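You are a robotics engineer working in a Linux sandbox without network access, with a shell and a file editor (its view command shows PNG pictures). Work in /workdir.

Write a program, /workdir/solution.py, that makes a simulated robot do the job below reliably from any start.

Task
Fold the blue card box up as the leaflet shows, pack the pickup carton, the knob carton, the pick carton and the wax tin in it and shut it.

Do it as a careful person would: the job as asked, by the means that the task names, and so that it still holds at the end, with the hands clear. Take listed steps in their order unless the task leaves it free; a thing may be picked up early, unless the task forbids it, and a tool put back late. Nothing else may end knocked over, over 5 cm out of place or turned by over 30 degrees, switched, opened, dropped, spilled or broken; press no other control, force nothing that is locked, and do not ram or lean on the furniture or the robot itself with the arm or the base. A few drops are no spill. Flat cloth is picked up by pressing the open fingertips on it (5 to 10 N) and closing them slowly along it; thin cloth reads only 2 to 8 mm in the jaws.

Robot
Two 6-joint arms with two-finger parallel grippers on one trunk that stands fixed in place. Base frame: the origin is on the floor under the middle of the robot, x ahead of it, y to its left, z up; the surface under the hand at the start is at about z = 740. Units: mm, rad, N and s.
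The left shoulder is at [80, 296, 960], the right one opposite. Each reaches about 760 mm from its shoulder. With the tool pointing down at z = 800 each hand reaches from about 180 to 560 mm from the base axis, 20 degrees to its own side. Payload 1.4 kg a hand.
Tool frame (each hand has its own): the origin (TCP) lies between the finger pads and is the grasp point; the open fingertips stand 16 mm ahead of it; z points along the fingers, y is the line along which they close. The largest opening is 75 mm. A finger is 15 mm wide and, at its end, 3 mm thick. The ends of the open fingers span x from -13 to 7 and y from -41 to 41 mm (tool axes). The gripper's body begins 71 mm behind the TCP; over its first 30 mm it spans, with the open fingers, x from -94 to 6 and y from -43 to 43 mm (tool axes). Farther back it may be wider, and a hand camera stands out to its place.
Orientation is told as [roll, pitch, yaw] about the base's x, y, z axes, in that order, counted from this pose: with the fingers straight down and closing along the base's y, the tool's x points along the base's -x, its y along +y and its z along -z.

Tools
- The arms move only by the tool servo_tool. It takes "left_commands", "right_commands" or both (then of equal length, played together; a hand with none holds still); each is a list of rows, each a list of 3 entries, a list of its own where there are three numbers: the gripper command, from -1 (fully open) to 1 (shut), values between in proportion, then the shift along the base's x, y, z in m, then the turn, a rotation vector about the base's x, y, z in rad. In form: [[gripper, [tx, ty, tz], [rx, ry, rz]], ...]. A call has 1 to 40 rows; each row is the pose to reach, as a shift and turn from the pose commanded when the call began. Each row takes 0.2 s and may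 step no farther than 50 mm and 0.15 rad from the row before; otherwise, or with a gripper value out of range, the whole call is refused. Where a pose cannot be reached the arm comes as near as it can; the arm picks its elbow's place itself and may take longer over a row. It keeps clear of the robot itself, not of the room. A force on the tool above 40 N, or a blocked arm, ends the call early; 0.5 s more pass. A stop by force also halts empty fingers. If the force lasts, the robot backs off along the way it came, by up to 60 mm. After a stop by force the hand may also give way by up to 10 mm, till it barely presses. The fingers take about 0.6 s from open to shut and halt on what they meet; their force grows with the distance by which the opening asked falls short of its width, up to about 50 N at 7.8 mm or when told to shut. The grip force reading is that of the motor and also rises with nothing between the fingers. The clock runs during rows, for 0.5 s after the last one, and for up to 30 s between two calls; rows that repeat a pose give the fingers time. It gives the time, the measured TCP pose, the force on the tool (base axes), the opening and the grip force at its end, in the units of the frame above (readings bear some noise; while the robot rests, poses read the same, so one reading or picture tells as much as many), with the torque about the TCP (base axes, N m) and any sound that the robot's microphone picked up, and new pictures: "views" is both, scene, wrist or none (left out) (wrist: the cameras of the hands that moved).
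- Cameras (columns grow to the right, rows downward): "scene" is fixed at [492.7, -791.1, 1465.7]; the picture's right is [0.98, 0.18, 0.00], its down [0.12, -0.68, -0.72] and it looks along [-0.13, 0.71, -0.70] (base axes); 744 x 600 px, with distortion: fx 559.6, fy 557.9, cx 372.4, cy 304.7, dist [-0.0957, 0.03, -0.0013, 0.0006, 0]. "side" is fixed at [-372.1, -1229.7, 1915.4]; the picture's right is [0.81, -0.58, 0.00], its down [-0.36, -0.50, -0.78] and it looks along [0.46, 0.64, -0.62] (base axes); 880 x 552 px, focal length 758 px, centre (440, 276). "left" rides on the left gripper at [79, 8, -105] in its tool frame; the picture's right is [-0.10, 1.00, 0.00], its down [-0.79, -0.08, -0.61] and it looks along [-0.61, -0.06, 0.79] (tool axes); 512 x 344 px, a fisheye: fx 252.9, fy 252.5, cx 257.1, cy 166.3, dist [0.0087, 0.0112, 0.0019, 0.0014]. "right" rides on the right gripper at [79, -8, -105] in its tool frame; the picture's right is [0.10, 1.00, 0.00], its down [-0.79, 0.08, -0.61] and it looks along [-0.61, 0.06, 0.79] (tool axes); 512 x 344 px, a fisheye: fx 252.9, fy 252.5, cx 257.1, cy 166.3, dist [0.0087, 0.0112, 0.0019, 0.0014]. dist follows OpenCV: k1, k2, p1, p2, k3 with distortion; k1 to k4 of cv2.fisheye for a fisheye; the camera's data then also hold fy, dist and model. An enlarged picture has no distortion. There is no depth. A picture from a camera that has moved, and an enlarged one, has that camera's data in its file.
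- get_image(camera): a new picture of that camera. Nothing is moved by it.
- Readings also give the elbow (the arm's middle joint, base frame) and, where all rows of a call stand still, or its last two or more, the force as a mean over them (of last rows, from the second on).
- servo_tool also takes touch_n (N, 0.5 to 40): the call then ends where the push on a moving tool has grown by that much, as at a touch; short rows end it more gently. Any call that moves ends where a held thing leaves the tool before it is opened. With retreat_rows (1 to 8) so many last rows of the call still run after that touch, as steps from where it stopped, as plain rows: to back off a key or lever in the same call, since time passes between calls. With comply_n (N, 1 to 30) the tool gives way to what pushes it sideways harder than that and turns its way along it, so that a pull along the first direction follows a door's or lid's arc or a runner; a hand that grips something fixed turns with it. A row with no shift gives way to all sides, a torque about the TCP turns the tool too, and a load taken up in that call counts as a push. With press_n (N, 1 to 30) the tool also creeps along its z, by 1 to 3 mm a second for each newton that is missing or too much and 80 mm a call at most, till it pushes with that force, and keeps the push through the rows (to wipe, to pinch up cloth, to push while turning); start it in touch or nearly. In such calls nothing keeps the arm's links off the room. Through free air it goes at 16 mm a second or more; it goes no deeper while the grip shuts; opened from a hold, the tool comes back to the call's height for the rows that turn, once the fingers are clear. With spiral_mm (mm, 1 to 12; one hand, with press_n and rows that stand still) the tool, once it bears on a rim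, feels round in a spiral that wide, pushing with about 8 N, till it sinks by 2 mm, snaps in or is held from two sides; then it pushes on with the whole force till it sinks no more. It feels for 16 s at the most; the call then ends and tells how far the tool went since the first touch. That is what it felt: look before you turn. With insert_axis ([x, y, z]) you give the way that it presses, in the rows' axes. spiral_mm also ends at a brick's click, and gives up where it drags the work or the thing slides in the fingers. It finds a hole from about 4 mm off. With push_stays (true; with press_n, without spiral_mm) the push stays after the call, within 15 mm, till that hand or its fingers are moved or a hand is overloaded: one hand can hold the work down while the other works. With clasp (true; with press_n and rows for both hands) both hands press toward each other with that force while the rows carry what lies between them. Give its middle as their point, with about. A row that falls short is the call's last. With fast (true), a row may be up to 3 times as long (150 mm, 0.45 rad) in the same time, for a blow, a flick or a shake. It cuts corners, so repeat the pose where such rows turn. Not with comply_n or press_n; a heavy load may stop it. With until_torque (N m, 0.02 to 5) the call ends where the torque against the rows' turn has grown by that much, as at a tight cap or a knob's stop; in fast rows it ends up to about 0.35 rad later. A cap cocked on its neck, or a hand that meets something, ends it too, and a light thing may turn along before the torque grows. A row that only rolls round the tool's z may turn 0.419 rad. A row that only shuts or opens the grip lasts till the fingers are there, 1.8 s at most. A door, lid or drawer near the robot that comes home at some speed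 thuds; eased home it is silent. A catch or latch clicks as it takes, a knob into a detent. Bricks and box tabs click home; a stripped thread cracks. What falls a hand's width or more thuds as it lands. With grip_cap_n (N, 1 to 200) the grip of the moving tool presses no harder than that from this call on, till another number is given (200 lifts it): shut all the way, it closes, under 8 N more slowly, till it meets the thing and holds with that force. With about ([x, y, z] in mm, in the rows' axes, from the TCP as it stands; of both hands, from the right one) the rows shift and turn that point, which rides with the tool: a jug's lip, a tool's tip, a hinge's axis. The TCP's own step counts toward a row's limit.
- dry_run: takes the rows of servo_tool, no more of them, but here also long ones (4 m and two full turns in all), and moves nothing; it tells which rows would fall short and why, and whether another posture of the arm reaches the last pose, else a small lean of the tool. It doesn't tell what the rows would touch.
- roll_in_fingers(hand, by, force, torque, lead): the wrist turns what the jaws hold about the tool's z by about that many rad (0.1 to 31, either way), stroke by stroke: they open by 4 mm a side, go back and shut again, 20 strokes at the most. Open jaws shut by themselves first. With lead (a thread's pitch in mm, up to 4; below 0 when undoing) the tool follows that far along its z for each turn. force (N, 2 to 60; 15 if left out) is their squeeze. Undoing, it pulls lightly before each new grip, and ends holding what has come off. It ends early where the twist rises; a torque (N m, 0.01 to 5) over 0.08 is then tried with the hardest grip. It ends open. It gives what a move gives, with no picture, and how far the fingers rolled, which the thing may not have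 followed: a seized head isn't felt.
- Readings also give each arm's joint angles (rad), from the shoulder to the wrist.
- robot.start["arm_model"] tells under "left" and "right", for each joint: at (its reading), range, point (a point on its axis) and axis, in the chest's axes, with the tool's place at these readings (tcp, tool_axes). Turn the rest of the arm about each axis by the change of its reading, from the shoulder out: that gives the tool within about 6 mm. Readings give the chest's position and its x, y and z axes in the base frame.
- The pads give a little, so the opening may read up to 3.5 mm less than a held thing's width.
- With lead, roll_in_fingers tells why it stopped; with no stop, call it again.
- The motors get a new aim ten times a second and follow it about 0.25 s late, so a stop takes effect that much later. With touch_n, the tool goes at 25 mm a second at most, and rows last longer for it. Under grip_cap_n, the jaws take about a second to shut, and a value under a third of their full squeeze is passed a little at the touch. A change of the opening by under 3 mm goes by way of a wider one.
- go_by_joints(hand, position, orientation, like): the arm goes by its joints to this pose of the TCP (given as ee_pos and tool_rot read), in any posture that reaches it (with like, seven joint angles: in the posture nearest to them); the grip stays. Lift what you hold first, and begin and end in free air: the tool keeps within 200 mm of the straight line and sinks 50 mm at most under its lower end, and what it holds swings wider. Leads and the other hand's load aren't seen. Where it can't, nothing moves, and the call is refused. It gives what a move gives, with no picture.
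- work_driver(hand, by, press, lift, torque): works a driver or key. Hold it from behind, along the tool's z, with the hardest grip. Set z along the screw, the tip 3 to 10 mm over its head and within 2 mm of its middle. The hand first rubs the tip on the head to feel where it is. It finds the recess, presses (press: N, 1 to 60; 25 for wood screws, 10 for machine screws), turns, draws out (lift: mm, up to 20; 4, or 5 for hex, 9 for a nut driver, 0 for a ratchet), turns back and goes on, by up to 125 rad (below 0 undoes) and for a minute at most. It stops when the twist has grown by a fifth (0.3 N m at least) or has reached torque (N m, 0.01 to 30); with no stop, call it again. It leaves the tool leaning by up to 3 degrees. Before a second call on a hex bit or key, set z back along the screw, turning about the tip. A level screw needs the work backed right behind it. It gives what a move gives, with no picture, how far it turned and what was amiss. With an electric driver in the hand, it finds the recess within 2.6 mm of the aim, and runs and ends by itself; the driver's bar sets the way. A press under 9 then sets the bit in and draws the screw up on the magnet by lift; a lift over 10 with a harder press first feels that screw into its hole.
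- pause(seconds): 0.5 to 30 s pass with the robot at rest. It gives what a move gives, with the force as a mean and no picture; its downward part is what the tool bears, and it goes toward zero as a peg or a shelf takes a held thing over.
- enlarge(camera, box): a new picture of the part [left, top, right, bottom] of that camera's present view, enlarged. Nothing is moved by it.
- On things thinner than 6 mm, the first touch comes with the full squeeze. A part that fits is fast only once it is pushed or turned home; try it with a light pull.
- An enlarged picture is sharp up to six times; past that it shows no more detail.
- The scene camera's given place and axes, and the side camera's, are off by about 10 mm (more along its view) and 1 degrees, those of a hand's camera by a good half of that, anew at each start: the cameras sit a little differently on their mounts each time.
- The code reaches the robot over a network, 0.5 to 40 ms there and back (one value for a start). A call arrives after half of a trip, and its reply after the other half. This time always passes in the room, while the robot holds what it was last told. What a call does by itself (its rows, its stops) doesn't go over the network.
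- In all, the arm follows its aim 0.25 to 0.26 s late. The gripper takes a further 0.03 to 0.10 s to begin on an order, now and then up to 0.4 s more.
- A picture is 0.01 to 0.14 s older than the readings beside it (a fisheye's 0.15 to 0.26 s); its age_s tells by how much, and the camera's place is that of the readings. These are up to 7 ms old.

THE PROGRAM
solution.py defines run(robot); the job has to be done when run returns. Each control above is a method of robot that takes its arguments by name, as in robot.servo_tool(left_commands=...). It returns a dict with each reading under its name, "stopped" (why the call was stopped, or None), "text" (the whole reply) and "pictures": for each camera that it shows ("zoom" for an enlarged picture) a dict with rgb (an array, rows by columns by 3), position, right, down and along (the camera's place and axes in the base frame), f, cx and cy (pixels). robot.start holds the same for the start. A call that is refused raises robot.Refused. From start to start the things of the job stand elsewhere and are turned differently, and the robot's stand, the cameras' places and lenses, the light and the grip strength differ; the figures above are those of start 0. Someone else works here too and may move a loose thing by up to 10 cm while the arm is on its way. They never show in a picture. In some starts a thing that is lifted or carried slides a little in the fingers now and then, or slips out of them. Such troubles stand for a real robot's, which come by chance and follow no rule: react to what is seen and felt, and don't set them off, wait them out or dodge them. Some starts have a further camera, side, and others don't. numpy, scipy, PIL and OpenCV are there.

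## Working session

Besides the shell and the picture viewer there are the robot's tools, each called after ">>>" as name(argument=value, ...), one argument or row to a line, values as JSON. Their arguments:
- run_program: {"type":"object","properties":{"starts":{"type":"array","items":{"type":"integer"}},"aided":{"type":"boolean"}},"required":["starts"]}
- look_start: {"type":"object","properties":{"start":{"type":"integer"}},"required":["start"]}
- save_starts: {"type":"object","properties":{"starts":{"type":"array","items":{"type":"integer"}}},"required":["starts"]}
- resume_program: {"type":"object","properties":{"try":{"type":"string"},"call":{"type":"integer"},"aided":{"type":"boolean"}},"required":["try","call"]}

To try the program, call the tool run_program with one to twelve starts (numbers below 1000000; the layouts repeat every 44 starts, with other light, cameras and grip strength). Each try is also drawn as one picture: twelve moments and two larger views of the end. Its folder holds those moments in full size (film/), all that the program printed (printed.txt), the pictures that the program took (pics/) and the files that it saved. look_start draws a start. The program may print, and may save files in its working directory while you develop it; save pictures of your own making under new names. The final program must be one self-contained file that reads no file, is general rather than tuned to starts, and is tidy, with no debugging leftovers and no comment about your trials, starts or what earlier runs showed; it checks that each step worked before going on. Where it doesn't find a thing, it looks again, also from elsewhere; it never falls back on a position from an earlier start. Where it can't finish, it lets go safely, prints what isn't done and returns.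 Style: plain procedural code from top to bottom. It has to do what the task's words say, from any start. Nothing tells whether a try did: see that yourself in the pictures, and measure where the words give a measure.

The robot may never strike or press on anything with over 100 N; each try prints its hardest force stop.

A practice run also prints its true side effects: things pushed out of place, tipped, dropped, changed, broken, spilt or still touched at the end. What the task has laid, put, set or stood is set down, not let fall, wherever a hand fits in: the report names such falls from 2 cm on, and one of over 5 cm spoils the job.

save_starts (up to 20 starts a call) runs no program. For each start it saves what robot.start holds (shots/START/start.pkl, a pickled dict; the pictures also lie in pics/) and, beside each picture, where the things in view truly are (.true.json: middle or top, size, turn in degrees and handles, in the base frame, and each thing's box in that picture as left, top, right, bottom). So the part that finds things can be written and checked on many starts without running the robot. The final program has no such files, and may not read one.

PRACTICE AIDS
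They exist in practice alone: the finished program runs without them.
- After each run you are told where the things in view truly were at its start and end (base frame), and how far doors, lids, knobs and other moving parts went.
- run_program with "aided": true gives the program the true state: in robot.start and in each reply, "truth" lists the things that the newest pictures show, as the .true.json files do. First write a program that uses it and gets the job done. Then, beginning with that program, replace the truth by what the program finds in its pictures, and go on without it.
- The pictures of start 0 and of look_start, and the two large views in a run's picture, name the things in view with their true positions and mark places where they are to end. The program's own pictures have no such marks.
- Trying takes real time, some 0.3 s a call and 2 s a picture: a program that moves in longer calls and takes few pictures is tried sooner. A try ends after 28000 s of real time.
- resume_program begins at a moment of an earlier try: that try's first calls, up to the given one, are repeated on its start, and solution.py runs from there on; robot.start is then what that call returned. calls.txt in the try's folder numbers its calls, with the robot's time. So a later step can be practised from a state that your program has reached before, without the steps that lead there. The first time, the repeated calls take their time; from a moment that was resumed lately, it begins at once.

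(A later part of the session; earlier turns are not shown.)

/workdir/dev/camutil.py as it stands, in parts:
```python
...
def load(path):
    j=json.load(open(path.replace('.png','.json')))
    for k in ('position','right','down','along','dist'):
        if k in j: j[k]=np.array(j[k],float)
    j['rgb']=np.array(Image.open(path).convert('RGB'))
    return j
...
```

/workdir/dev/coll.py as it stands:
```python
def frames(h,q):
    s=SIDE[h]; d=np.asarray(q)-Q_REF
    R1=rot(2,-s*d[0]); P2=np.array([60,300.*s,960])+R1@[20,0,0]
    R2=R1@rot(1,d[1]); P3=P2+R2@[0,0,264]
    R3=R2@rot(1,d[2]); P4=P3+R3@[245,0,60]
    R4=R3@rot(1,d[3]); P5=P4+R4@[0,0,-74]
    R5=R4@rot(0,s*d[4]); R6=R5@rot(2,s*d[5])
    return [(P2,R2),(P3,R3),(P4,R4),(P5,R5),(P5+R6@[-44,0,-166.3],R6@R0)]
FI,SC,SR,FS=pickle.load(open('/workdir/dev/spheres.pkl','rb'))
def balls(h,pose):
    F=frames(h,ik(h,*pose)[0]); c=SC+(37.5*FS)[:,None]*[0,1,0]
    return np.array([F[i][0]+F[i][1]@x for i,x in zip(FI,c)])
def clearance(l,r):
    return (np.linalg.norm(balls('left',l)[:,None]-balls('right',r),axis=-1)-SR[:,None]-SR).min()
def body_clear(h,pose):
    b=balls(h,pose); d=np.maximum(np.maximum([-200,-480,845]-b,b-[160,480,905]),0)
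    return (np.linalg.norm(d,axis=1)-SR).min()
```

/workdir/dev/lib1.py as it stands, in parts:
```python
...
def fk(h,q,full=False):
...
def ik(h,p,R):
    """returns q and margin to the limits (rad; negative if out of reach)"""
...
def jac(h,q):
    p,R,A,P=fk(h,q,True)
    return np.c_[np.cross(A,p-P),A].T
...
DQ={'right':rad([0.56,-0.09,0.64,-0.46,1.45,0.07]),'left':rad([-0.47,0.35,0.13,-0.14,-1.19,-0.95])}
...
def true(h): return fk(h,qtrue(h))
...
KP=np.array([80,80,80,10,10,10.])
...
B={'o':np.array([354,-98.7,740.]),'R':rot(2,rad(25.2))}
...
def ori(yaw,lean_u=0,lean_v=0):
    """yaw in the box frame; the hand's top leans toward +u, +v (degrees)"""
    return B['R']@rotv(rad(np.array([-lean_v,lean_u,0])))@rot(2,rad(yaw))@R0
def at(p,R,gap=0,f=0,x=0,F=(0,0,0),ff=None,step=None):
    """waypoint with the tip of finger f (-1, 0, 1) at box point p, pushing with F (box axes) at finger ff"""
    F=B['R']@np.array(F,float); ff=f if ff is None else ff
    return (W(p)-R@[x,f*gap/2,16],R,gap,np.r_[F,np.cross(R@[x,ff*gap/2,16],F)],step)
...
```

>>> run_program(
  starts=[0],
  aided=true,
)

```text
start 0: the program ran to its end; ended at 30 s after 16 calls; force stops 0; side effects: order box right side is still touched; picture: runs/026_start0/film.png
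truly, at the start (base frame, mm): blue card box middle [354.0, -99.0, 741.0], turned -155.0 degrees; pickup carton middle [388.0, 181.0, 753.0], turned -76.0 degrees; blue card box inside top [355.0, -100.0, 743.0], turned -155.0 degrees; knob carton middle [244.0, 146.0, 752.0], turned -35.0 degrees; pick carton middle [293.0, 256.0, 749.0], turned 123.0 degrees; wax tin middle [518.0, 220.0, 749.0], turned 92.0 degrees; blue card box right front ear middle [192.0, -56.0, 741.0], turned to -0.0 degrees (shut 90.0, open 0.0); blue card box right side middle [238.0, -153.0, 741.0], turned to -0.0 degrees (shut 90.0, open 0.0); blue card box front wall middle [308.0, -1.0, 741.0], turned to -0.0 degrees (shut 90.0, open 0.0); blue card box wall top middle [295.0, 26.0, 741.0], turned to 0.0 degrees (shut 90.0, open 0.0); new roller middle [338.0, 360.0, 758.0], turned -70.0 degrees; blue card box inner wall middle [283.0, 53.0, 741.0], turned to 0.0 degrees (shut 90.0, open 0.0); blue card box right back ear middle [284.0, -250.0, 741.0], turned to 0.0 degrees (shut 90.0, open 0.0); blue card box back wall middle [400.0, -196.0, 741.0], turned to -0.0 degrees (shut 90.0, open 0.0); crank middle [353.0, 485.0, 805.0], turned -90.0 degrees; blue card box left front ear middle [424.0, 53.0, 741.0], turned to -0.0 degrees (shut 90.0, open 0.0)
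truly, at the end (base frame, mm): blue card box middle [354.0, -98.0, 742.0], turned -155.0 degrees; pickup carton middle [388.0, 181.0, 753.0], turned -76.0 degrees; blue card box inside top [355.0, -99.0, 743.0], turned -155.0 degrees; knob carton middle [244.0, 146.0, 752.0], turned -35.0 degrees; pick carton middle [293.0, 256.0, 749.0], turned 123.0 degrees; wax tin middle [518.0, 220.0, 749.0], turned 92.0 degrees; blue card box right back ear middle [284.0, -249.0, 746.0], turned to 10.0 degrees (shut 90.0, open 0.0); blue card box right side middle [239.0, -152.0, 741.0], turned to -0.0 degrees (shut 90.0, open 0.0); blue card box right lid wing middle [340.0, -342.0, 742.0], turned to 0.0 degrees (shut 90.0, open 0.0); blue card box back wall middle [401.0, -196.0, 742.0], turned to 0.1 degrees (shut 90.0, open 0.0); blue card box lid middle [445.0, -289.0, 742.0], turned to -0.1 degrees (shut 90.0, open 0.0); blue card box right front ear middle [193.0, -55.0, 742.0], turned to 0.1 degrees (shut 90.0, open 0.0); blue card box lid flap middle [486.0, -378.0, 742.0], turned to 0.0 degrees (shut 90.0, open 0.0); blue card box front wall middle [308.0, 0.0, 742.0], turned to 0.1 degrees (shut 90.0, open 0.0); blue card box left back ear middle [516.0, -141.0, 742.0], turned to 0.1 degrees (shut 90.0, open 0.0); blue card box left lid wing middle [552.0, -242.0, 742.0], turned to -0.0 degrees (shut 90.0, open 0.0)
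truly, parts that move: blue card box right front ear turns from 90 (shut) to 0 (open) degrees: -0 at the start, -0 to 0.1 on the way, 0.1 at the end; blue card box right side turns from 90 (shut) to 0 (open) degrees: -0 at the start, -0 to -0 on the way, -0 at the end; blue card box front wall turns from 90 (shut) to 0 (open) degrees: -0 at the start, -0 to 0.1 on the way, 0.1 at the end; blue card box wall top turns from 90 (shut) to 0 (open) degrees: 0 at the start, 0 to 0 on the way, -0 at the end; blue card box inner wall turns from 90 (shut) to 0 (open) degrees: 0 at the start, 0 to 0 on the way, 0 at the end; blue card box right back ear turns from 90 (shut) to 0 (open) degrees: 0 at the start, 0 to 28.2 on the way, 10 at the end; blue card box back wall turns from 90 (shut) to 0 (open) degrees: -0 at the start, -0 to 0.1 on the way, 0.1 at the end; blue card box left front ear turns from 90 (shut) to 0 (open) degrees: -0 at the start, -0 to -0 on the way, -0 at the end
press r (-124.4 -141.6 -1.8) (-124.4 -67.0 0.5) e(3 -0 -1) g 74.7 0.1 F(-1 -1 -17) | 
sq r (-124.2 -139.2 -1.9) (-124.4 -68.6 0.4) e(4 0 -1) g 70.6 4.6 F(1 1 -17) | box[ 0. -2.  1.] -0 t0
sq r (-124.1 -138.2 -1.6) (-124.3 -70.7 0.4) e(4 -0 -1) g 67.5 9.5 F(2 1 -17) | box[ 0. -2.  2.] -0 t0
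sq r (-124.1 -137.3 -1.4) (-124.2 -72.8 0.3) e(4 -1 -1) g 64.5 10.0 F(1 1 -18) | 
(3, [0.45, 0.33, 0.07]) r (-123.7 -137.9 4.0) (-123.7 -73.7 0.5) e(4 -1 1) g 64.3 9.1 F(-1 3 -15) | BE-5.5
(10, [0.45, 0.36, 0.1]) r (-123.6 -136.5 12.0) (-123.6 -73.5 1.2) e(4 -1 1) g 64.0 7.8 F(-4 2 -13) | BE-12.9
(17, [0.4, 0.25, 0.04]) r (-123.8 -133.5 19.9) (-123.6 -72.7 1.4) e(4 0 1) g 63.6 6.0 F(2 2 -17) | BE-21.3
(25, [0.42, 0.17, 0.04]) r (-123.7 -128.5 26.7) (-123.4 -74.0 1.5) e(4 0 1) g 60.0 4.3 F(2 2 -17) | BE-28.2
TEXT right hand out of reach, approached as far as the arm can: row 3 (row 3: the arm would meet the robot's body; short by 5.0 mm and 0.052 rad)
(35, [0.1, 0.2, 0.09]) r (-123.5 -114.1 19.7) (-123.0 -77.6 2.0) e(5 -1 -5) g 40.6 0.2 F(1 1 -14) | box[1. 0. 2.] -0 t0 BE-10.0
open r (-123.8 -143.9 36.5) (-122.9 -78.5 1.9) e(4 -9 -1) g 74.0 0.1 F(-2 -1 -12) | box[1. 0. 2.] -0 t0 BE-10.0
10s r (-123.9 -144.0 36.4) (-122.9 -78.5 1.9) e(4 -9 -1) g 74.0 0.0 F(-2 -0 -11) | BE-10.0
```

```bash
cd /workdir; cat dev/camutil.py | head -50; python3 - <<'EOF'
import json,glob,numpy as np
for s in range(20):
    T={}
    for f in glob.glob(f'shots/{s}/pics/*.true.json'):
        for t in json.load(open(f))['things']: T[t['name']]=t
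    b=T.get('blue card box')
    o=[f"{s:2d} box {b['centre'][0]:.0f},{b['centre'][1]:.0f} th {(b['yaw']+360)%360-180:.0f}" if b else f'{s} ?']
    for n,t in T.items():
        if 'blue' in n or n.startswith('goal') or 'centre' not in t: continue
        o.append(f"{n.split()[0][:6]}({t['centre'][0]:.0f},{t['centre'][1]:.0f})")
    print(' '.join(o))
EOF
```

```text
import numpy as np, json, cv2
from PIL import Image
def load(path):
    j=json.load(open(path.replace('.png','.json')))
    for k in ('position','right','down','along','dist'):
        if k in j: j[k]=np.array(j[k],float)
    j['rgb']=np.array(Image.open(path).convert('RGB'))
    return j
def project(c,P):
    P=np.asarray(P,float)-c['position']
    x,y,z=P@c['right'],P@c['down'],P@c['along']
    m=c.get('model')
    if m=='fisheye':
        r=np.hypot(x,y)+1e-9; t=np.arctan2(r,z); k=c['dist']
        d=t*(1+k[0]*t**2+k[1]*t**4+k[2]*t**6+k[3]*t**8)
        a,b=x/r*d,y/r*d
    else:
        a,b=x/z,y/z
        if m=='radial':
            k1,k2,p1,p2,k3=c['dist']; r2=a*a+b*b; s=1+k1*r2+k2*r2*r2+k3*r2**3
            a,b=a*s+2*p1*a*b+p2*(r2+2*a*a),b*s+p1*(r2+2*b*b)+2*p2*a*b
    return np.stack([c['f']*a+c['cx'],c.get('fy',c['f'])*b+c['cy']],-1)
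def topview(c,o,th,ur,vr,s,z=743):
    u,v=np.meshgrid(np.arange(ur[0],ur[1],1/s),np.arange(vr[1],vr[0],-1/s))
    P=np.stack([o[0]+u*np.cos(th)-v*np.sin(th),o[1]+u*np.sin(th)+v*np.cos(th),0*u+z],-1)
    q=project(c,P).astype(np.float32)
    return cv2.remap(c['rgb'],q[...,0],q[...,1],cv2.INTER_CUBIC)
 0 box 354,-99 th 25 pickup(388,181) knob(244,146) pick(293,256) wax(518,220) new(338,360) crank(353,485)
 1 box 471,-127 th -40 pickup(573,218) knob(370,174) pick(620,91) wax(375,103) new(388,310) crank(403,435) small(426,437) red(403,470)
 2 box 430,-201 th -9 pickup(553,105) knob(371,59) pick(621,-27) wax(318,175) red(403,420) white(403,420) crank(403,385) rusty(403,420)
 3 box 419,-141 th 8 pickup(705,116) knob(550,100) pick(442,144) wax(535,191) red(453,470) white(453,470) crank(453,435) rusty(453,470) small(476,503) brass(476,503)
 4 box 425,-80 th -18 pickup(422,183) knob(546,146) pick(692,183) wax(463,352) new(388,360)
 5 box 376,-138 th 25 pickup(516,97) knob(239,124) pick(431,266) wax(332,144) new(338,310) crank(353,435)
 6 box 441,-173 th -15 pickup(636,118) knob(379,177) pick(463,88) wax(539,195) new(438,260) crank(453,385)
 7 box 296,-186 th 6 pickup(512,128) knob(495,-55) pick(494,51) wax(333,83) new(288,210) crank(303,335) small(326,337)
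 8 box 444,-45 th -1 pickup(653,119) knob(536,224) pick(364,236) wax(642,273) new(388,360)
 9 box 427,-130 th 6 pickup(488,331) knob(505,110) pick(308,121) wax(671,155) new(388,360) crank(403,485) brass(426,487)
10 box 370,-212 th 29 pickup(521,118) knob(480,55) pick(267,52) wax(196,181) red(303,420) small(326,387) brass(326,387) rusty(303,420) crank(303,385)
11 box 463,-170 th -6 pickup(560,206) knob(650,250) pick(480,153) wax(291,78) red(403,520) white(403,520) crank(403,485) rusty(403,520) small(426,553) brass(426,553) new(388,360)
12 box 479,-218 th -34 pickup(616,215) knob(375,111) pick(504,228) wax(279,5) new(388,310) crank(403,435) small(426,437)
13 box 428,-245 th -10 pickup(312,-31) knob(518,70) pick(287,148) wax(384,72) red(403,370) white(403,370) crank(403,335) small(426,337) rusty(403,370) brass(426,403)
14 box 347,-134 th -32 pickup(476,96) knob(344,153) pick(444,245) wax(579,55) new(338,260) crank(353,385) small(376,387) brass(376,387)
15 box 378,-160 th -4 pickup(444,135) knob(446,265) pick(280,202) wax(232,46) new(338,310)
16 box 435,-133 th -5 pickup(577,169) knob(304,180) pick(419,208) wax(457,315) new(388,360) crank(403,485) small(426,487) red(403,520) brass(426,487) white(403,520) rusty(403,520)
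17 box 513,-142 th -13 pickup(632,100) knob(525,232) pick(339,61) wax(420,166) new(438,310) crank(453,435)
18 box 385,-188 th -20 pickup(690,140) knob(508,188) pick(275,32) wax(384,171) new(388,260) crank(403,385) red(403,420) small(426,387) white(403,420)
19 box 464,-221 th 15 pickup(407,49) knob(390,155) pick(555,103) wax(272,127) new(388,260) crank(403,385) small(426,387)
```

```bash
cd /workdir; cat > /tmp/a.py <<'EOF'
exec(open('/workdir/dev/lib1.py').read()+open('/workdir/dev/coll.py').read())
# check body model at the failure of run 026
for a in (25,28,31,35):
    w=at((-124,-73,0),ori(0,0,a),60,1,F=(0,0,-16)); q=ik('right',w[0],w[1])[0]; qc=q-DQ['right']+jac('right',q).T@w[3]/1000/KP
    b=balls('right',fk('right',qc)); d=np.linalg.norm(np.maximum(np.maximum([-200,-480,845]-b,b-[160,480,905]),0),axis=1)-SR
    print(a,round(d.min(),1),b[d.argmin()],SR[d.argmin()],FI[d.argmin()],SC[d.argmin()])
print(np.c_[FI,SC,SR,FS])
B.update(o=np.array([0,0,740.]),R=np.eye(3))
print('lean ranges radial (neg=toward base) for tip at distance, z=20, yaw 0 / 90')
for d in (180,220,260,300,340,380,420,460,500,540,580,620,660):
    o=[]
    for yaw in (0,90):
        ok=[a for a in range(-85,70) if ik('right',*at((60+d,-300,20),ori(yaw,a))[:2])[1]>0.03]
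        o.append((min(ok),max(ok)) if ok else None)
    print(d,o)
EOF
python3 /tmp/a.py
```

```text
25 10.0 [ 182.  -220.1  862.9] 12.003541326319837 4 [  86.    -2.4 -123.5]
28 7.2 [ 179.2 -211.9  860. ] 12.003541326319837 4 [  86.    -2.4 -123.5]
31 4.4 [ 176.5 -203.6  856.5] 12.003541326319837 4 [  86.    -2.4 -123.5]
35 1.0 [ 173.  -192.5  850.9] 12.003541326319837 4 [  86.    -2.4 -123.5]
[[   1.    60.     0.    60.    30.     0. ]
 [   1.   130.6   -1.1   54.6   35.6    0. ]
 [   1.   190.     0.    60.    28.     0. ]
 [   2.     3.9   12.7   -2.3   40.7    0. ]
 [   2.     1.   -16.6   -0.8   38.1    0. ]
 [   2.    70.7   -3.6  -79.2   35.7    0. ]
 [   2.    67.4   -2.1  -48.    33.2    0. ]
 [   3.   -10.2   -5.3    2.    34.9    0. ]
 [   3.     0.1   -1.2  -25.9   30.9    0. ]
 [   4.   -37.2   16.1 -103.4   18.6    0. ]
 [   4.    86.    -2.4 -123.5   12.     0. ]
 [   4.    41.1   -0.3 -115.6    5.4    0. ]
 [   4.    -5.4  -35.3  -79.2    9.2    0. ]
 [   4.   -90.   -42.9  -80.7    8.2    0. ]
 [   4.     0.1   -1.9    9.8    5.7   -1. ]
 [   4.    -5.6   -4.8  -20.6    5.8   -1. ]
 [   4.    -5.8  -21.8  -55.9    4.8   -1. ]
 [   4.   -47.7  -13.2  -48.4    9.7   -1. ]
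 [   4.   -80.7  -14.9  -57.8   11.5   -1. ]
 [   4.    -7.1   28.3  -81.5   12.4    0. ]
 [   4.   -84.7   35.4  -81.8    7.3    0. ]
 [   4.    -4.3   -7.     7.7   13.4    1. ]
 [   4.     7.6   12.4  -26.     9.6    1. ]
 [   4.    -2.1   21.9  -57.6   11.8    1. ]
 [   4.   -35.5   17.6  -52.1    9.7    1. ]
 [   4.   -78.3   16.3  -61.8   14.8    1. ]]
lean ranges radial (neg=toward base) for tip at distance, z=20, yaw 0 / 90
180 [(-27, 61), (-85, 62)]
220 [(-35, 53), (-27, 54)]
260 [(-44, 45), (-37, 47)]
300 [(-56, 37), (-51, 40)]
340 [(-61, 30), (-55, 34)]
380 [(-65, 22), (-60, 28)]
420 [(-69, 14), (-64, 21)]
460 [(-73, 6), (-68, 14)]
500 [(-77, -3), (-73, 6)]
540 [(-81, -12), (-78, -3)]
580 [(-85, -21), (-84, -12)]
620 [(-85, -30), (-85, -21)]
660 [(-85, -39), (-85, -30)]
```

```bash
cd /workdir; ls; ls dev runs; cat dev/lib1.py
```

```text
dev
pics
runs
shots
solution.py
start0
dev:
camutil.py
coll.py
e1.py
e2.py
e3.py
e4.py
e5.py
e6.py
e7.py
e8.py
flatfit.py
kin.py
lib0.py
lib1.py
mock.py
mont.py
spheres.pkl

runs:
002_start0
003_start0
004_start0
005_start0
006_start0
007_start0
008_start0
009_start0
010_start0
011_start0
012_start0
013_start0
014_start0
015_start0
016_start0
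017_start0
018_start0
019_start0
020_start0
021_start0
022_start0
023_start0
024_start0
025_start0
026_start0
import numpy as np, cv2, pickle
from scipy.spatial.transform import Rotation as Rot
np.set_printoptions(precision=1,suppress=True,linewidth=150)
R0=np.diag([-1.,1,-1])
S={'log':[]}
rad=np.radians
def rotv(v): return Rot.from_rotvec(v).as_matrix()
def rv(R): return Rot.from_matrix(R).as_rotvec()
def rpy(r,p,y): return Rot.from_euler('xyz',[r,p,y]).as_matrix()@R0
def meas(h,r=None):
    r=r or S['r']
    return np.array(r[h+'_ee_pos'],float), rpy(*r[h+'_tool_rot'])
# kinematics; q has the six moving joints
Q_REF=np.array([0,0,np.pi/2,np.pi/2,np.pi/2,0])
Q_LO=np.array([-2.583,-1.535,0.035,-1.535,0.035,-2.059]); Q_HI=np.array([3.019,2.059,3.054,1.535,3.106,2.059])
SIDE={'left':1,'right':-1}
def rot(a,t):
    c,s=np.cos(t),np.sin(t)
    if a==0: return np.array([[1,0,0],[0,c,-s],[0,s,c]])
    if a==1: return np.array([[c,0,s],[0,1,0],[-s,0,c]])
    return np.array([[c,-s,0],[s,c,0],[0,0,1]])
def fk(h,q,full=False):
    s=SIDE[h]; d=np.asarray(q)-Q_REF
    R1=rot(2,-s*d[0]); P1=np.array([60,300.*s,960]); P2=P1+R1@[20,0,0]
    R2=R1@rot(1,d[1]); P3=P2+R2@[0,0,264]
    R3=R2@rot(1,d[2]); P4=P3+R3@[245,0,60]
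    R4=R3@rot(1,d[3]); P5=P4+R4@[0,0,-74]
    R5=R4@rot(0,s*d[4]); R6=R5@rot(2,s*d[5])
    p=P5+R6@[-44,0,-166.3]; R=R6@R0
    if not full: return p,R
    y=R1[:,1]
    return p,R,np.array([[0,0,-s],y,y,y,s*R4[:,0],s*R5[:,2]]),np.array([P1,P2,P3,P4,P5,P5])
def ik(h,p,R):
    """returns q and margin to the limits (rad; negative if out of reach)"""
    s=SIDE[h]; R6=R@R0; W=p+R6@[44,0,166.3]-[60,300.*s,960]
    az=np.arctan2(W[1],W[0]); M=rot(2,-az)@R6
    b=np.arcsin(np.clip(-M[1,2],-1,1)); a=np.arctan2(M[0,2],M[2,2]); c=np.arctan2(M[1,0],M[1,1])
    x=np.hypot(W[0],W[1])-20+74*np.sin(a); z=W[2]+74*np.cos(a)
    L1,L2=264,np.hypot(245,60); D=np.hypot(x,z)
    k=(D*D-L1*L1-L2*L2)/(2*L1*L2); e=np.arccos(np.clip(k,-1,1))
    q2=np.arctan2(x,z)-np.arctan2(L2*np.sin(e),L1+L2*np.cos(e)); d3=e-np.arctan2(245,60)
    q=Q_REF+[-s*az,q2,d3,a-q2-d3,s*b,s*c]
    return q,min((q-Q_LO).min(),(Q_HI-q).min(),(1-k)*3)
def joints(h,r=None):
    return np.delete((r or S['r'])[h+'_joint angles'],2)
def jac(h,q):
    p,R,A,P=fk(h,q,True)
    return np.c_[np.cross(A,p-P),A].T
FRIC=rad([0.3,0.65,0.5,0.45,0.35,0.35])
DQ={'right':rad([0.56,-0.09,0.64,-0.46,1.45,0.07]),'left':rad([-0.47,0.35,0.13,-0.14,-1.19,-0.95])}
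A={}
def qtrue(h): return ik(h,*meas(h))[0]+DQ[h]
def true(h): return fk(h,qtrue(h))
def init(robot):
    S['robot']=robot; S['r']=robot.start
    for h in SIDE:
        A[h]=dict(cmd=meas(h),goal=true(h),lag=np.zeros(6),gap=robot.start[h+'_finger_gap'])
        if A[h]['gap']>73: A[h]['gap']=75
        if A[h]['gap']<0.5: A[h]['gap']=0
def G(gap): return float(np.clip(1-2*gap/75,-1,1))
def interp(a,b,t):
    return a[0]+(b[0]-a[0])*t, rotv(rv(b[1]@a[1].T)*t)@a[1]
KP=np.array([80,80,80,10,10,10.])
def rows(h,wps,step=30,astep=0.11):
    """waypoint: (p,R,gap,wrench,step); wrench = force (base) and torque about the TCP that the hand exerts"""
    cur=A[h]['goal']; g=A[h]['gap']; f=A[h].get('wr',np.zeros(6)); out=[]
    for w in wps:
        w=list(w)+[None]*5
        p=np.array(w[0],float) if w[0] is not None else cur[0]; R=w[1] if w[1] is not None else cur[1]
        g1=w[2] if w[2] is not None else g
        f1=w[3] if w[3] is not None else np.zeros(6)
        st=w[4] or step
        n=max(1,int(np.ceil(max(np.linalg.norm(p-cur[0])/st,np.linalg.norm(rv(R@cur[1].T))/min(astep,st/60),abs(g1-g)/max(st*1.5,6.5),np.linalg.norm((f1-f)[:3])/3)-1e-6)))
        m=n if S.get('ramp') else max(1,min(n,int(abs(g1-g)/3.2)))
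        out+=[(*interp(cur,(p,R),(i+1)/n),g+(g1-g)*np.ceil((i+1)/n*m-1e-9)/m,f+(f1-f)*(i+1)/n) for i in range(n)]
        cur=(p,R); g=g1; f=f1
    return out
def play(seq,**kw):
    n=max(len(v) for v in seq.values())
    seq={h:v+[v[-1]]*(n-len(v)) for h,v in seq.items()}
    for i in range(0,n,40):
        a={}
        for h,v in seq.items():
            H=A[h]; p0,Q0=H['cmd']; out=[]; qp=ik(h,*H['goal'])[0]
            for p,R,g,f in v[i:i+40]:
                q,m=ik(h,p,R)
                H['lag']=np.clip(H['lag']+1.5*(q-qp),np.minimum(-FRIC,H['lag']),np.maximum(FRIC,H['lag'])); qp=q
                qc=q-DQ[h]+H['lag']+jac(h,q).T@f/1000/KP
                m=min(m,(qc-Q_LO).min(),(Q_HI-qc).min())
                if m<0.005: print('LIMIT',h,p,np.degrees(qc),round(m,2)); raise SystemExit
                c=fk(h,qc)
                out.append([G(g),((c[0]-p0)/1000).tolist(),rv(c[1]@Q0.T).tolist()])
            H.update(cmd=c,goal=(p,R),gap=g,wr=f); a[h+'_commands']=out
        k=dict(kw)
        if i+40<n: k.pop('views',None)
        r=S['robot'].servo_tool(**a,**k); S['r']=r
        for h in SIDE: S['log'].append((h,ik(h,*A[h]['cmd'])[0],ik(h,*meas(h))[0],r[h+'_wrist_force'],r[h+'_ft_torque'],A[h].get('wr',np.zeros(6)),h in seq,r['time']))
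        pickle.dump(S['log'],open('log.pkl','wb'))
        extra=[l for l in r['text'].split('\n') if not l.startswith(('time','left_','right_','chest','left joints','right joints','truth','stops so far'))]
        if extra: print('TEXT',' / '.join(extra)[:300])
        if r['stopped']:
            print('STOP',r['stopped'])
            for h in seq: A[h].update(cmd=meas(h),goal=true(h),lag=np.zeros(6),wr=np.zeros(6))
            break
    return r
def go(h,*wps,step=30,**kw):
    return play({h:rows(h,wps,step)},**kw)
def settle(h,tol=0.8,n=3):
    H=A[h]
    for i in range(n):
        if np.linalg.norm(true(h)[0]-H['goal'][0])<tol: break
        e=ik(h,*H['goal'])[0]-qtrue(h)
        H['lag']=np.clip(H['lag']+e*(1+(e*H['lag']<0)*0.5),-2.5*FRIC,2.5*FRIC)
        go(h,H['goal'])
B={'o':np.array([354,-98.7,740.]),'R':rot(2,rad(25.2))}
def setbox():
    for t in S['r']['truth']:
        if t['name']=='blue card box': B.update(o=np.array([*t['centre'][:2],740.]),R=rot(2,rad(t['yaw']+180)))
def W(*p): return B['o']+B['R']@np.array(p,float).ravel()
def L(p): return (p-B['o'])@B['R']
def ori(yaw,lean_u=0,lean_v=0):
    """yaw in the box frame; the hand's top leans toward +u, +v (degrees)"""
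    return B['R']@rotv(rad(np.array([-lean_v,lean_u,0])))@rot(2,rad(yaw))@R0
def at(p,R,gap=0,f=0,x=0,F=(0,0,0),ff=None,step=None):
    """waypoint with the tip of finger f (-1, 0, 1) at box point p, pushing with F (box axes) at finger ff"""
    F=B['R']@np.array(F,float); ff=f if ff is None else ff
    return (W(p)-R@[x,f*gap/2,16],R,gap,np.r_[F,np.cross(R@[x,ff*gap/2,16],F)],step)
def show(h,tag=''):
    r=S['r']; p,R=true(h); c=A[h]['goal']
    g=r[h+'_finger_gap']
    tips=[L(p+R@[0,s*g/2,16]) for s in ((-1,1) if g>1 else (0,))]
    f=lambda a,n=1:'('+' '.join(f'{x:.{n}f}' for x in a)+')'
    print(tag,h[0],*map(f,tips),'e'+f((p-c[0])@B['R'],0),'g',g,r[h+'_finger_force'],'F'+f(-np.array(r[h+'_wrist_force'])@B['R'],0),angles())
def project(c,P):
    P=np.asarray(P,float)-c['position']
    x,y,z=P@c['right'],P@c['down'],P@c['along']
    m=c.get('model')
    if m=='fisheye':
        r=np.hypot(x,y)+1e-9; t=np.arctan2(r,z); k=c['dist']
        d=t*(1+k[0]*t**2+k[1]*t**4+k[2]*t**6+k[3]*t**8)
        a,b=x/r*d,y/r*d
    else:
        a,b=x/z,y/z
        if m=='radial':
            k1,k2,p1,p2,k3=c['dist']; r2=a*a+b*b; s=1+k1*r2+k2*r2*r2+k3*r2**3
            a,b=a*s+2*p1*a*b+p2*(r2+2*a*a),b*s+p1*(r2+2*b*b)+2*p2*a*b
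    return np.stack([c['f']*a+c['cx'],c.get('fy',c['f'])*b+c['cy']],-1)
def zoom(P,half,cam='scene'):
    S.setdefault('cams',{})
    if cam not in S['cams']: S['cams'][cam]=S['robot'].get_image(camera=cam)['pictures'][cam]
    c=S['cams'][cam]; q=project(c,P); s=half*c['f']/np.linalg.norm(np.array(P)-c['position'])
    H,Wd=c['rgb'].shape[:2]
    r=S['robot'].enlarge(camera=cam,box=[int(max(0,q[0]-s*Wd/H)),int(max(0,q[1]-s)),int(min(Wd,q[0]+s*Wd/H)),int(min(H,q[1]+s))])
    if 'truth' in r: S['r']['truth']=r['truth']
    return r
def keep(r):
    S['log'].append({k:v for k,v in r.items()}); pickle.dump(S['log'],open('log.pkl','wb'))
AB={'right side':'S-','left side':'S+','right front ear':'FE-','left front ear':'FE+','right back ear':'BE-','left back ear':'BE+','front wall':'FW','wall top':'WT','inner wall':'IW','back wall':'BW','lid':'LID','right lid wing':'W-','left lid wing':'W+','lid flap':'FL'}
def angles():
    o=[]
    for t in S['r'].get('truth',[]):
        n=t['name']
        if n=='blue card box':
            d=L(np.array(t['centre'])); a=(t['yaw']+180-np.degrees(np.arctan2(B['R'][1,0],B['R'][0,0]))+180)%360-180
            if np.abs(d[:2]).max()>1.2 or d[2]>2.5 or abs(a)>0.9 or t['tilt']: o.insert(0,f"box{np.round(d)} {a:.0f} t{t['tilt']}")
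        elif 'now' in t and 'blue' in n and abs(t["now"])>1.05: o.append(f"{AB[n[14:]]}{t['now']:.1f}")
    return '| '+' '.join(o)
def zh(h,f=0,half=45,cam=None,P=None):
    """enlarge the hand camera around a fingertip"""
    cam=cam or h
    c=dict(S['robot'].start['pictures'][cam]) if cam in S['robot'].start.get('pictures',{}) else S['robot'].get_image(camera=cam)['pictures'][cam]
    s=SIDE[cam]; p,R=true(cam)
    c.update(position=p+R@[79,8*s,-105],right=R@[-0.1*s,1,0],down=R@[-.79,-.08*s,-.61],along=R@[-.61,-.06*s,.79])
    if P is None:
        p,R=true(h); P=p+R@[0,f*S['r'][h+'_finger_gap']/2,16]
    q=project(c,P); s=half*c['f']/np.linalg.norm(P-c['position'])
    r=S['robot'].enlarge(camera=cam,box=[int(max(0,q[0]-s*1.49)),int(max(0,q[1]-s)),int(min(512,q[0]+s*1.49)),int(min(344,q[1]+s))])
    if 'truth' in r: S['r']['truth']=r['truth']
    return r
def go2(left,right,step=30,**kw):
    a,b=rows('left',left,step),rows('right',right,step)
    return play({'left':a,'right':b},**kw)
```

```bash
cd /workdir; cat dev/e8.py; cat dev/mock.py; cat dev/coll.py; cat dev/mont.py
```

```text
def run(robot):
    init(robot); h='right'; u=-128; N=-16
    R=ori(0,0,-2.3); g=75; c=-104
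    go(h,at((u+40,c,150),R,g),at((u,c,60),R),at((u,c,20),R,g),at((u,c,8),R,g)); settle(h)
    go(h,at((u,c,0),R,g,F=(0,0,N)),step=3); show(h,'press')
    def cap(w,n,**k):
        w=list(w); w[2]=A[h]['gap']=40; go(h,w,grip_cap_n=n,**k)
    for g in (70,66,62.5): go(h,at((u,c,0),R,g,F=(0,0,N))); show(h,'sq')
    v=L(true(h)[0]+true(h)[1]@[0,S['r'][h+'_finger_gap']/2,16])[1]
    for a in (3,10,17,25,35,45,55):
        g=S['r'][h+'_finger_gap']
        cap(at((u,v,0),ori(0,0,a),g,1,F=(0,0,N)),6,step=2); show(h,(a,S['r'][h+'_ft_torque']))
        if S['r'][h+'_finger_gap']<44: break
    zh(h,0,55); A[h]['gap']=g
    go(h,at((u,v,0),ori(0,0,a),75,1,F=(0,0,N)),step=3); show(h,'open')
    S['r']=robot.pause(seconds=10); show(h,'10s')
import sys,pickle,os,numpy as np
from scipy.spatial.transform import Rotation as Rot
R0=np.diag([-1.,1,-1])
class Refused(Exception): pass
class Mock:
    Refused=Refused
    def __init__(s,start):
        s.start=pickle.load(open(f'/workdir/shots/{start}/start.pkl','rb')); s.r=dict(s.start); s.n=0; s.traj=[]
        import json
        s.start['truth']=s.r['truth']=json.load(open(f'/workdir/shots/{start}/pics/000_scene.true.json'))['things']
        s.P={h:(np.array(s.r[h+'_ee_pos']),Rot.from_euler('xyz',s.r[h+'_tool_rot']).as_matrix()@R0) for h in('left','right')}
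    def servo_tool(s,**k):
        s.r=dict(s.r); s.n+=1; P0=dict(s.P)
        n=max(len(k.get(h+'_commands',[])) for h in s.P)
        for i in range(n):
          for h in s.P:
            if h+'_commands' not in k: continue
            g,t,w=k[h+'_commands'][i]; p,R=P0[h][0]+1000*np.array(t),Rot.from_rotvec(w).as_matrix()@P0[h][1]
            assert np.linalg.norm(p-s.P[h][0])<50 and Rot.from_matrix(R@s.P[h][1].T).magnitude()<0.15,'step'
            s.P[h]=(p,R); s.r[h+'_finger_gap']=(1-g)*37.5
            s.r[h+'_ee_pos']=p.round(1).tolist(); s.r[h+'_tool_rot']=Rot.from_matrix(R@R0).as_euler('xyz').tolist()
          s.traj.append((s.n,dict(s.P),{h:s.r[h+'_finger_gap'] for h in s.P}))
        s.r['time']+=0.2*n+0.5; s.r['text']='time'
        return s.r
    def pause(s,seconds): return s.r
    def get_image(s,camera): return s.r
    def enlarge(s,camera,box): return {**s.r,'pictures':{'zoom':s.r['pictures'][camera]}}
if __name__=='__main__':
    src=open('/workdir/solution.py').read(); os.makedirs('/tmp/mock',exist_ok=True); os.chdir('/tmp/mock')
    g={}; exec(src,g); g['show']=lambda *a:None
    m=Mock(int(sys.argv[1]) if len(sys.argv)>1 else 0)
    try: g['run'](m); print('mock ok',m.n,'calls',round(m.r['time']),'s')
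    except SystemExit: print('mock FAILED at call',m.n+1)
    k={}; exec(open('/workdir/dev/lib1.py').read()+open('/workdir/dev/coll.py').read(),k)
    bad={}
    for n,P,_ in m.traj:
        c=k['clearance'](P['left'],P['right']); b=min(k['body_clear'](h,P[h]) for h in P)
        if c<6 or b<10: o=bad.get(n,(99,99)); bad[n]=(min(o[0],round(c)),min(o[1],round(b)))
    print('tight (call: arms, body)',bad)
def frames(h,q):
    s=SIDE[h]; d=np.asarray(q)-Q_REF
    R1=rot(2,-s*d[0]); P2=np.array([60,300.*s,960])+R1@[20,0,0]
    R2=R1@rot(1,d[1]); P3=P2+R2@[0,0,264]
    R3=R2@rot(1,d[2]); P4=P3+R3@[245,0,60]
    R4=R3@rot(1,d[3]); P5=P4+R4@[0,0,-74]
    R5=R4@rot(0,s*d[4]); R6=R5@rot(2,s*d[5])
    return [(P2,R2),(P3,R3),(P4,R4),(P5,R5),(P5+R6@[-44,0,-166.3],R6@R0)]
FI,SC,SR,FS=pickle.load(open('/workdir/dev/spheres.pkl','rb'))
def balls(h,pose):
    F=frames(h,ik(h,*pose)[0]); c=SC+(37.5*FS)[:,None]*[0,1,0]
    return np.array([F[i][0]+F[i][1]@x for i,x in zip(FI,c)])
def clearance(l,r):
    return (np.linalg.norm(balls('left',l)[:,None]-balls('right',r),axis=-1)-SR[:,None]-SR).min()
def body_clear(h,pose):
    b=balls(h,pose); d=np.maximum(np.maximum([-200,-480,845]-b,b-[160,480,905]),0)
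    return (np.linalg.norm(d,axis=1)-SR).min()
import sys,glob,os
from PIL import Image, ImageDraw, ImageEnhance
import numpy as np
def mont(files,cols=3,w=520,out='/tmp/m.png',gamma=1.0,rot=True):
    ims=[]
    for f in files:
        im=Image.open(f).convert('RGB')
        if rot and ('_left' in f or '_right' in f): im=im.rotate(180)
        im=im.resize((w,int(im.size[1]*w/im.size[0])),Image.LANCZOS)
        if gamma!=1: im=Image.fromarray((255*(np.array(im)/255.)**gamma).astype(np.uint8))
        ImageDraw.Draw(im).text((3,3),os.path.basename(f)[:-4],fill=(255,255,0))
        ims.append(im)
    h=max(i.size[1] for i in ims); n=(len(ims)+cols-1)//cols
    W=Image.new('RGB',(w*min(cols,len(ims)),h*n))
    for i,im in enumerate(ims): W.paste(im,(i%cols*w,i//cols*h))
    W.save(out)
if __name__=='__main__':
    # mont.py run pattern cols width gamma [from to step]
    a=sys.argv
    d=sorted(glob.glob('/workdir/runs/*'))[-1] if a[1]=='last' else sorted(glob.glob('/workdir/runs/'+a[1]+'*'))[-1]
    fs=sorted(f for p in a[2].split(',') for f in glob.glob(d+'/'+('' if '/' in p else 'pics/')+p+'.png'))
    fs=[f for f in fs if not os.path.basename(f).startswith('000_') or '000' in a[2]]
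    if len(a)>6: fs=fs[slice(*[int(x) if x else None for x in a[6].split(':')])]
    print(d,len(fs))
    mont(fs,int(a[3]),int(a[4]),gamma=float(a[5]) if len(a)>5 else 0.75)
```

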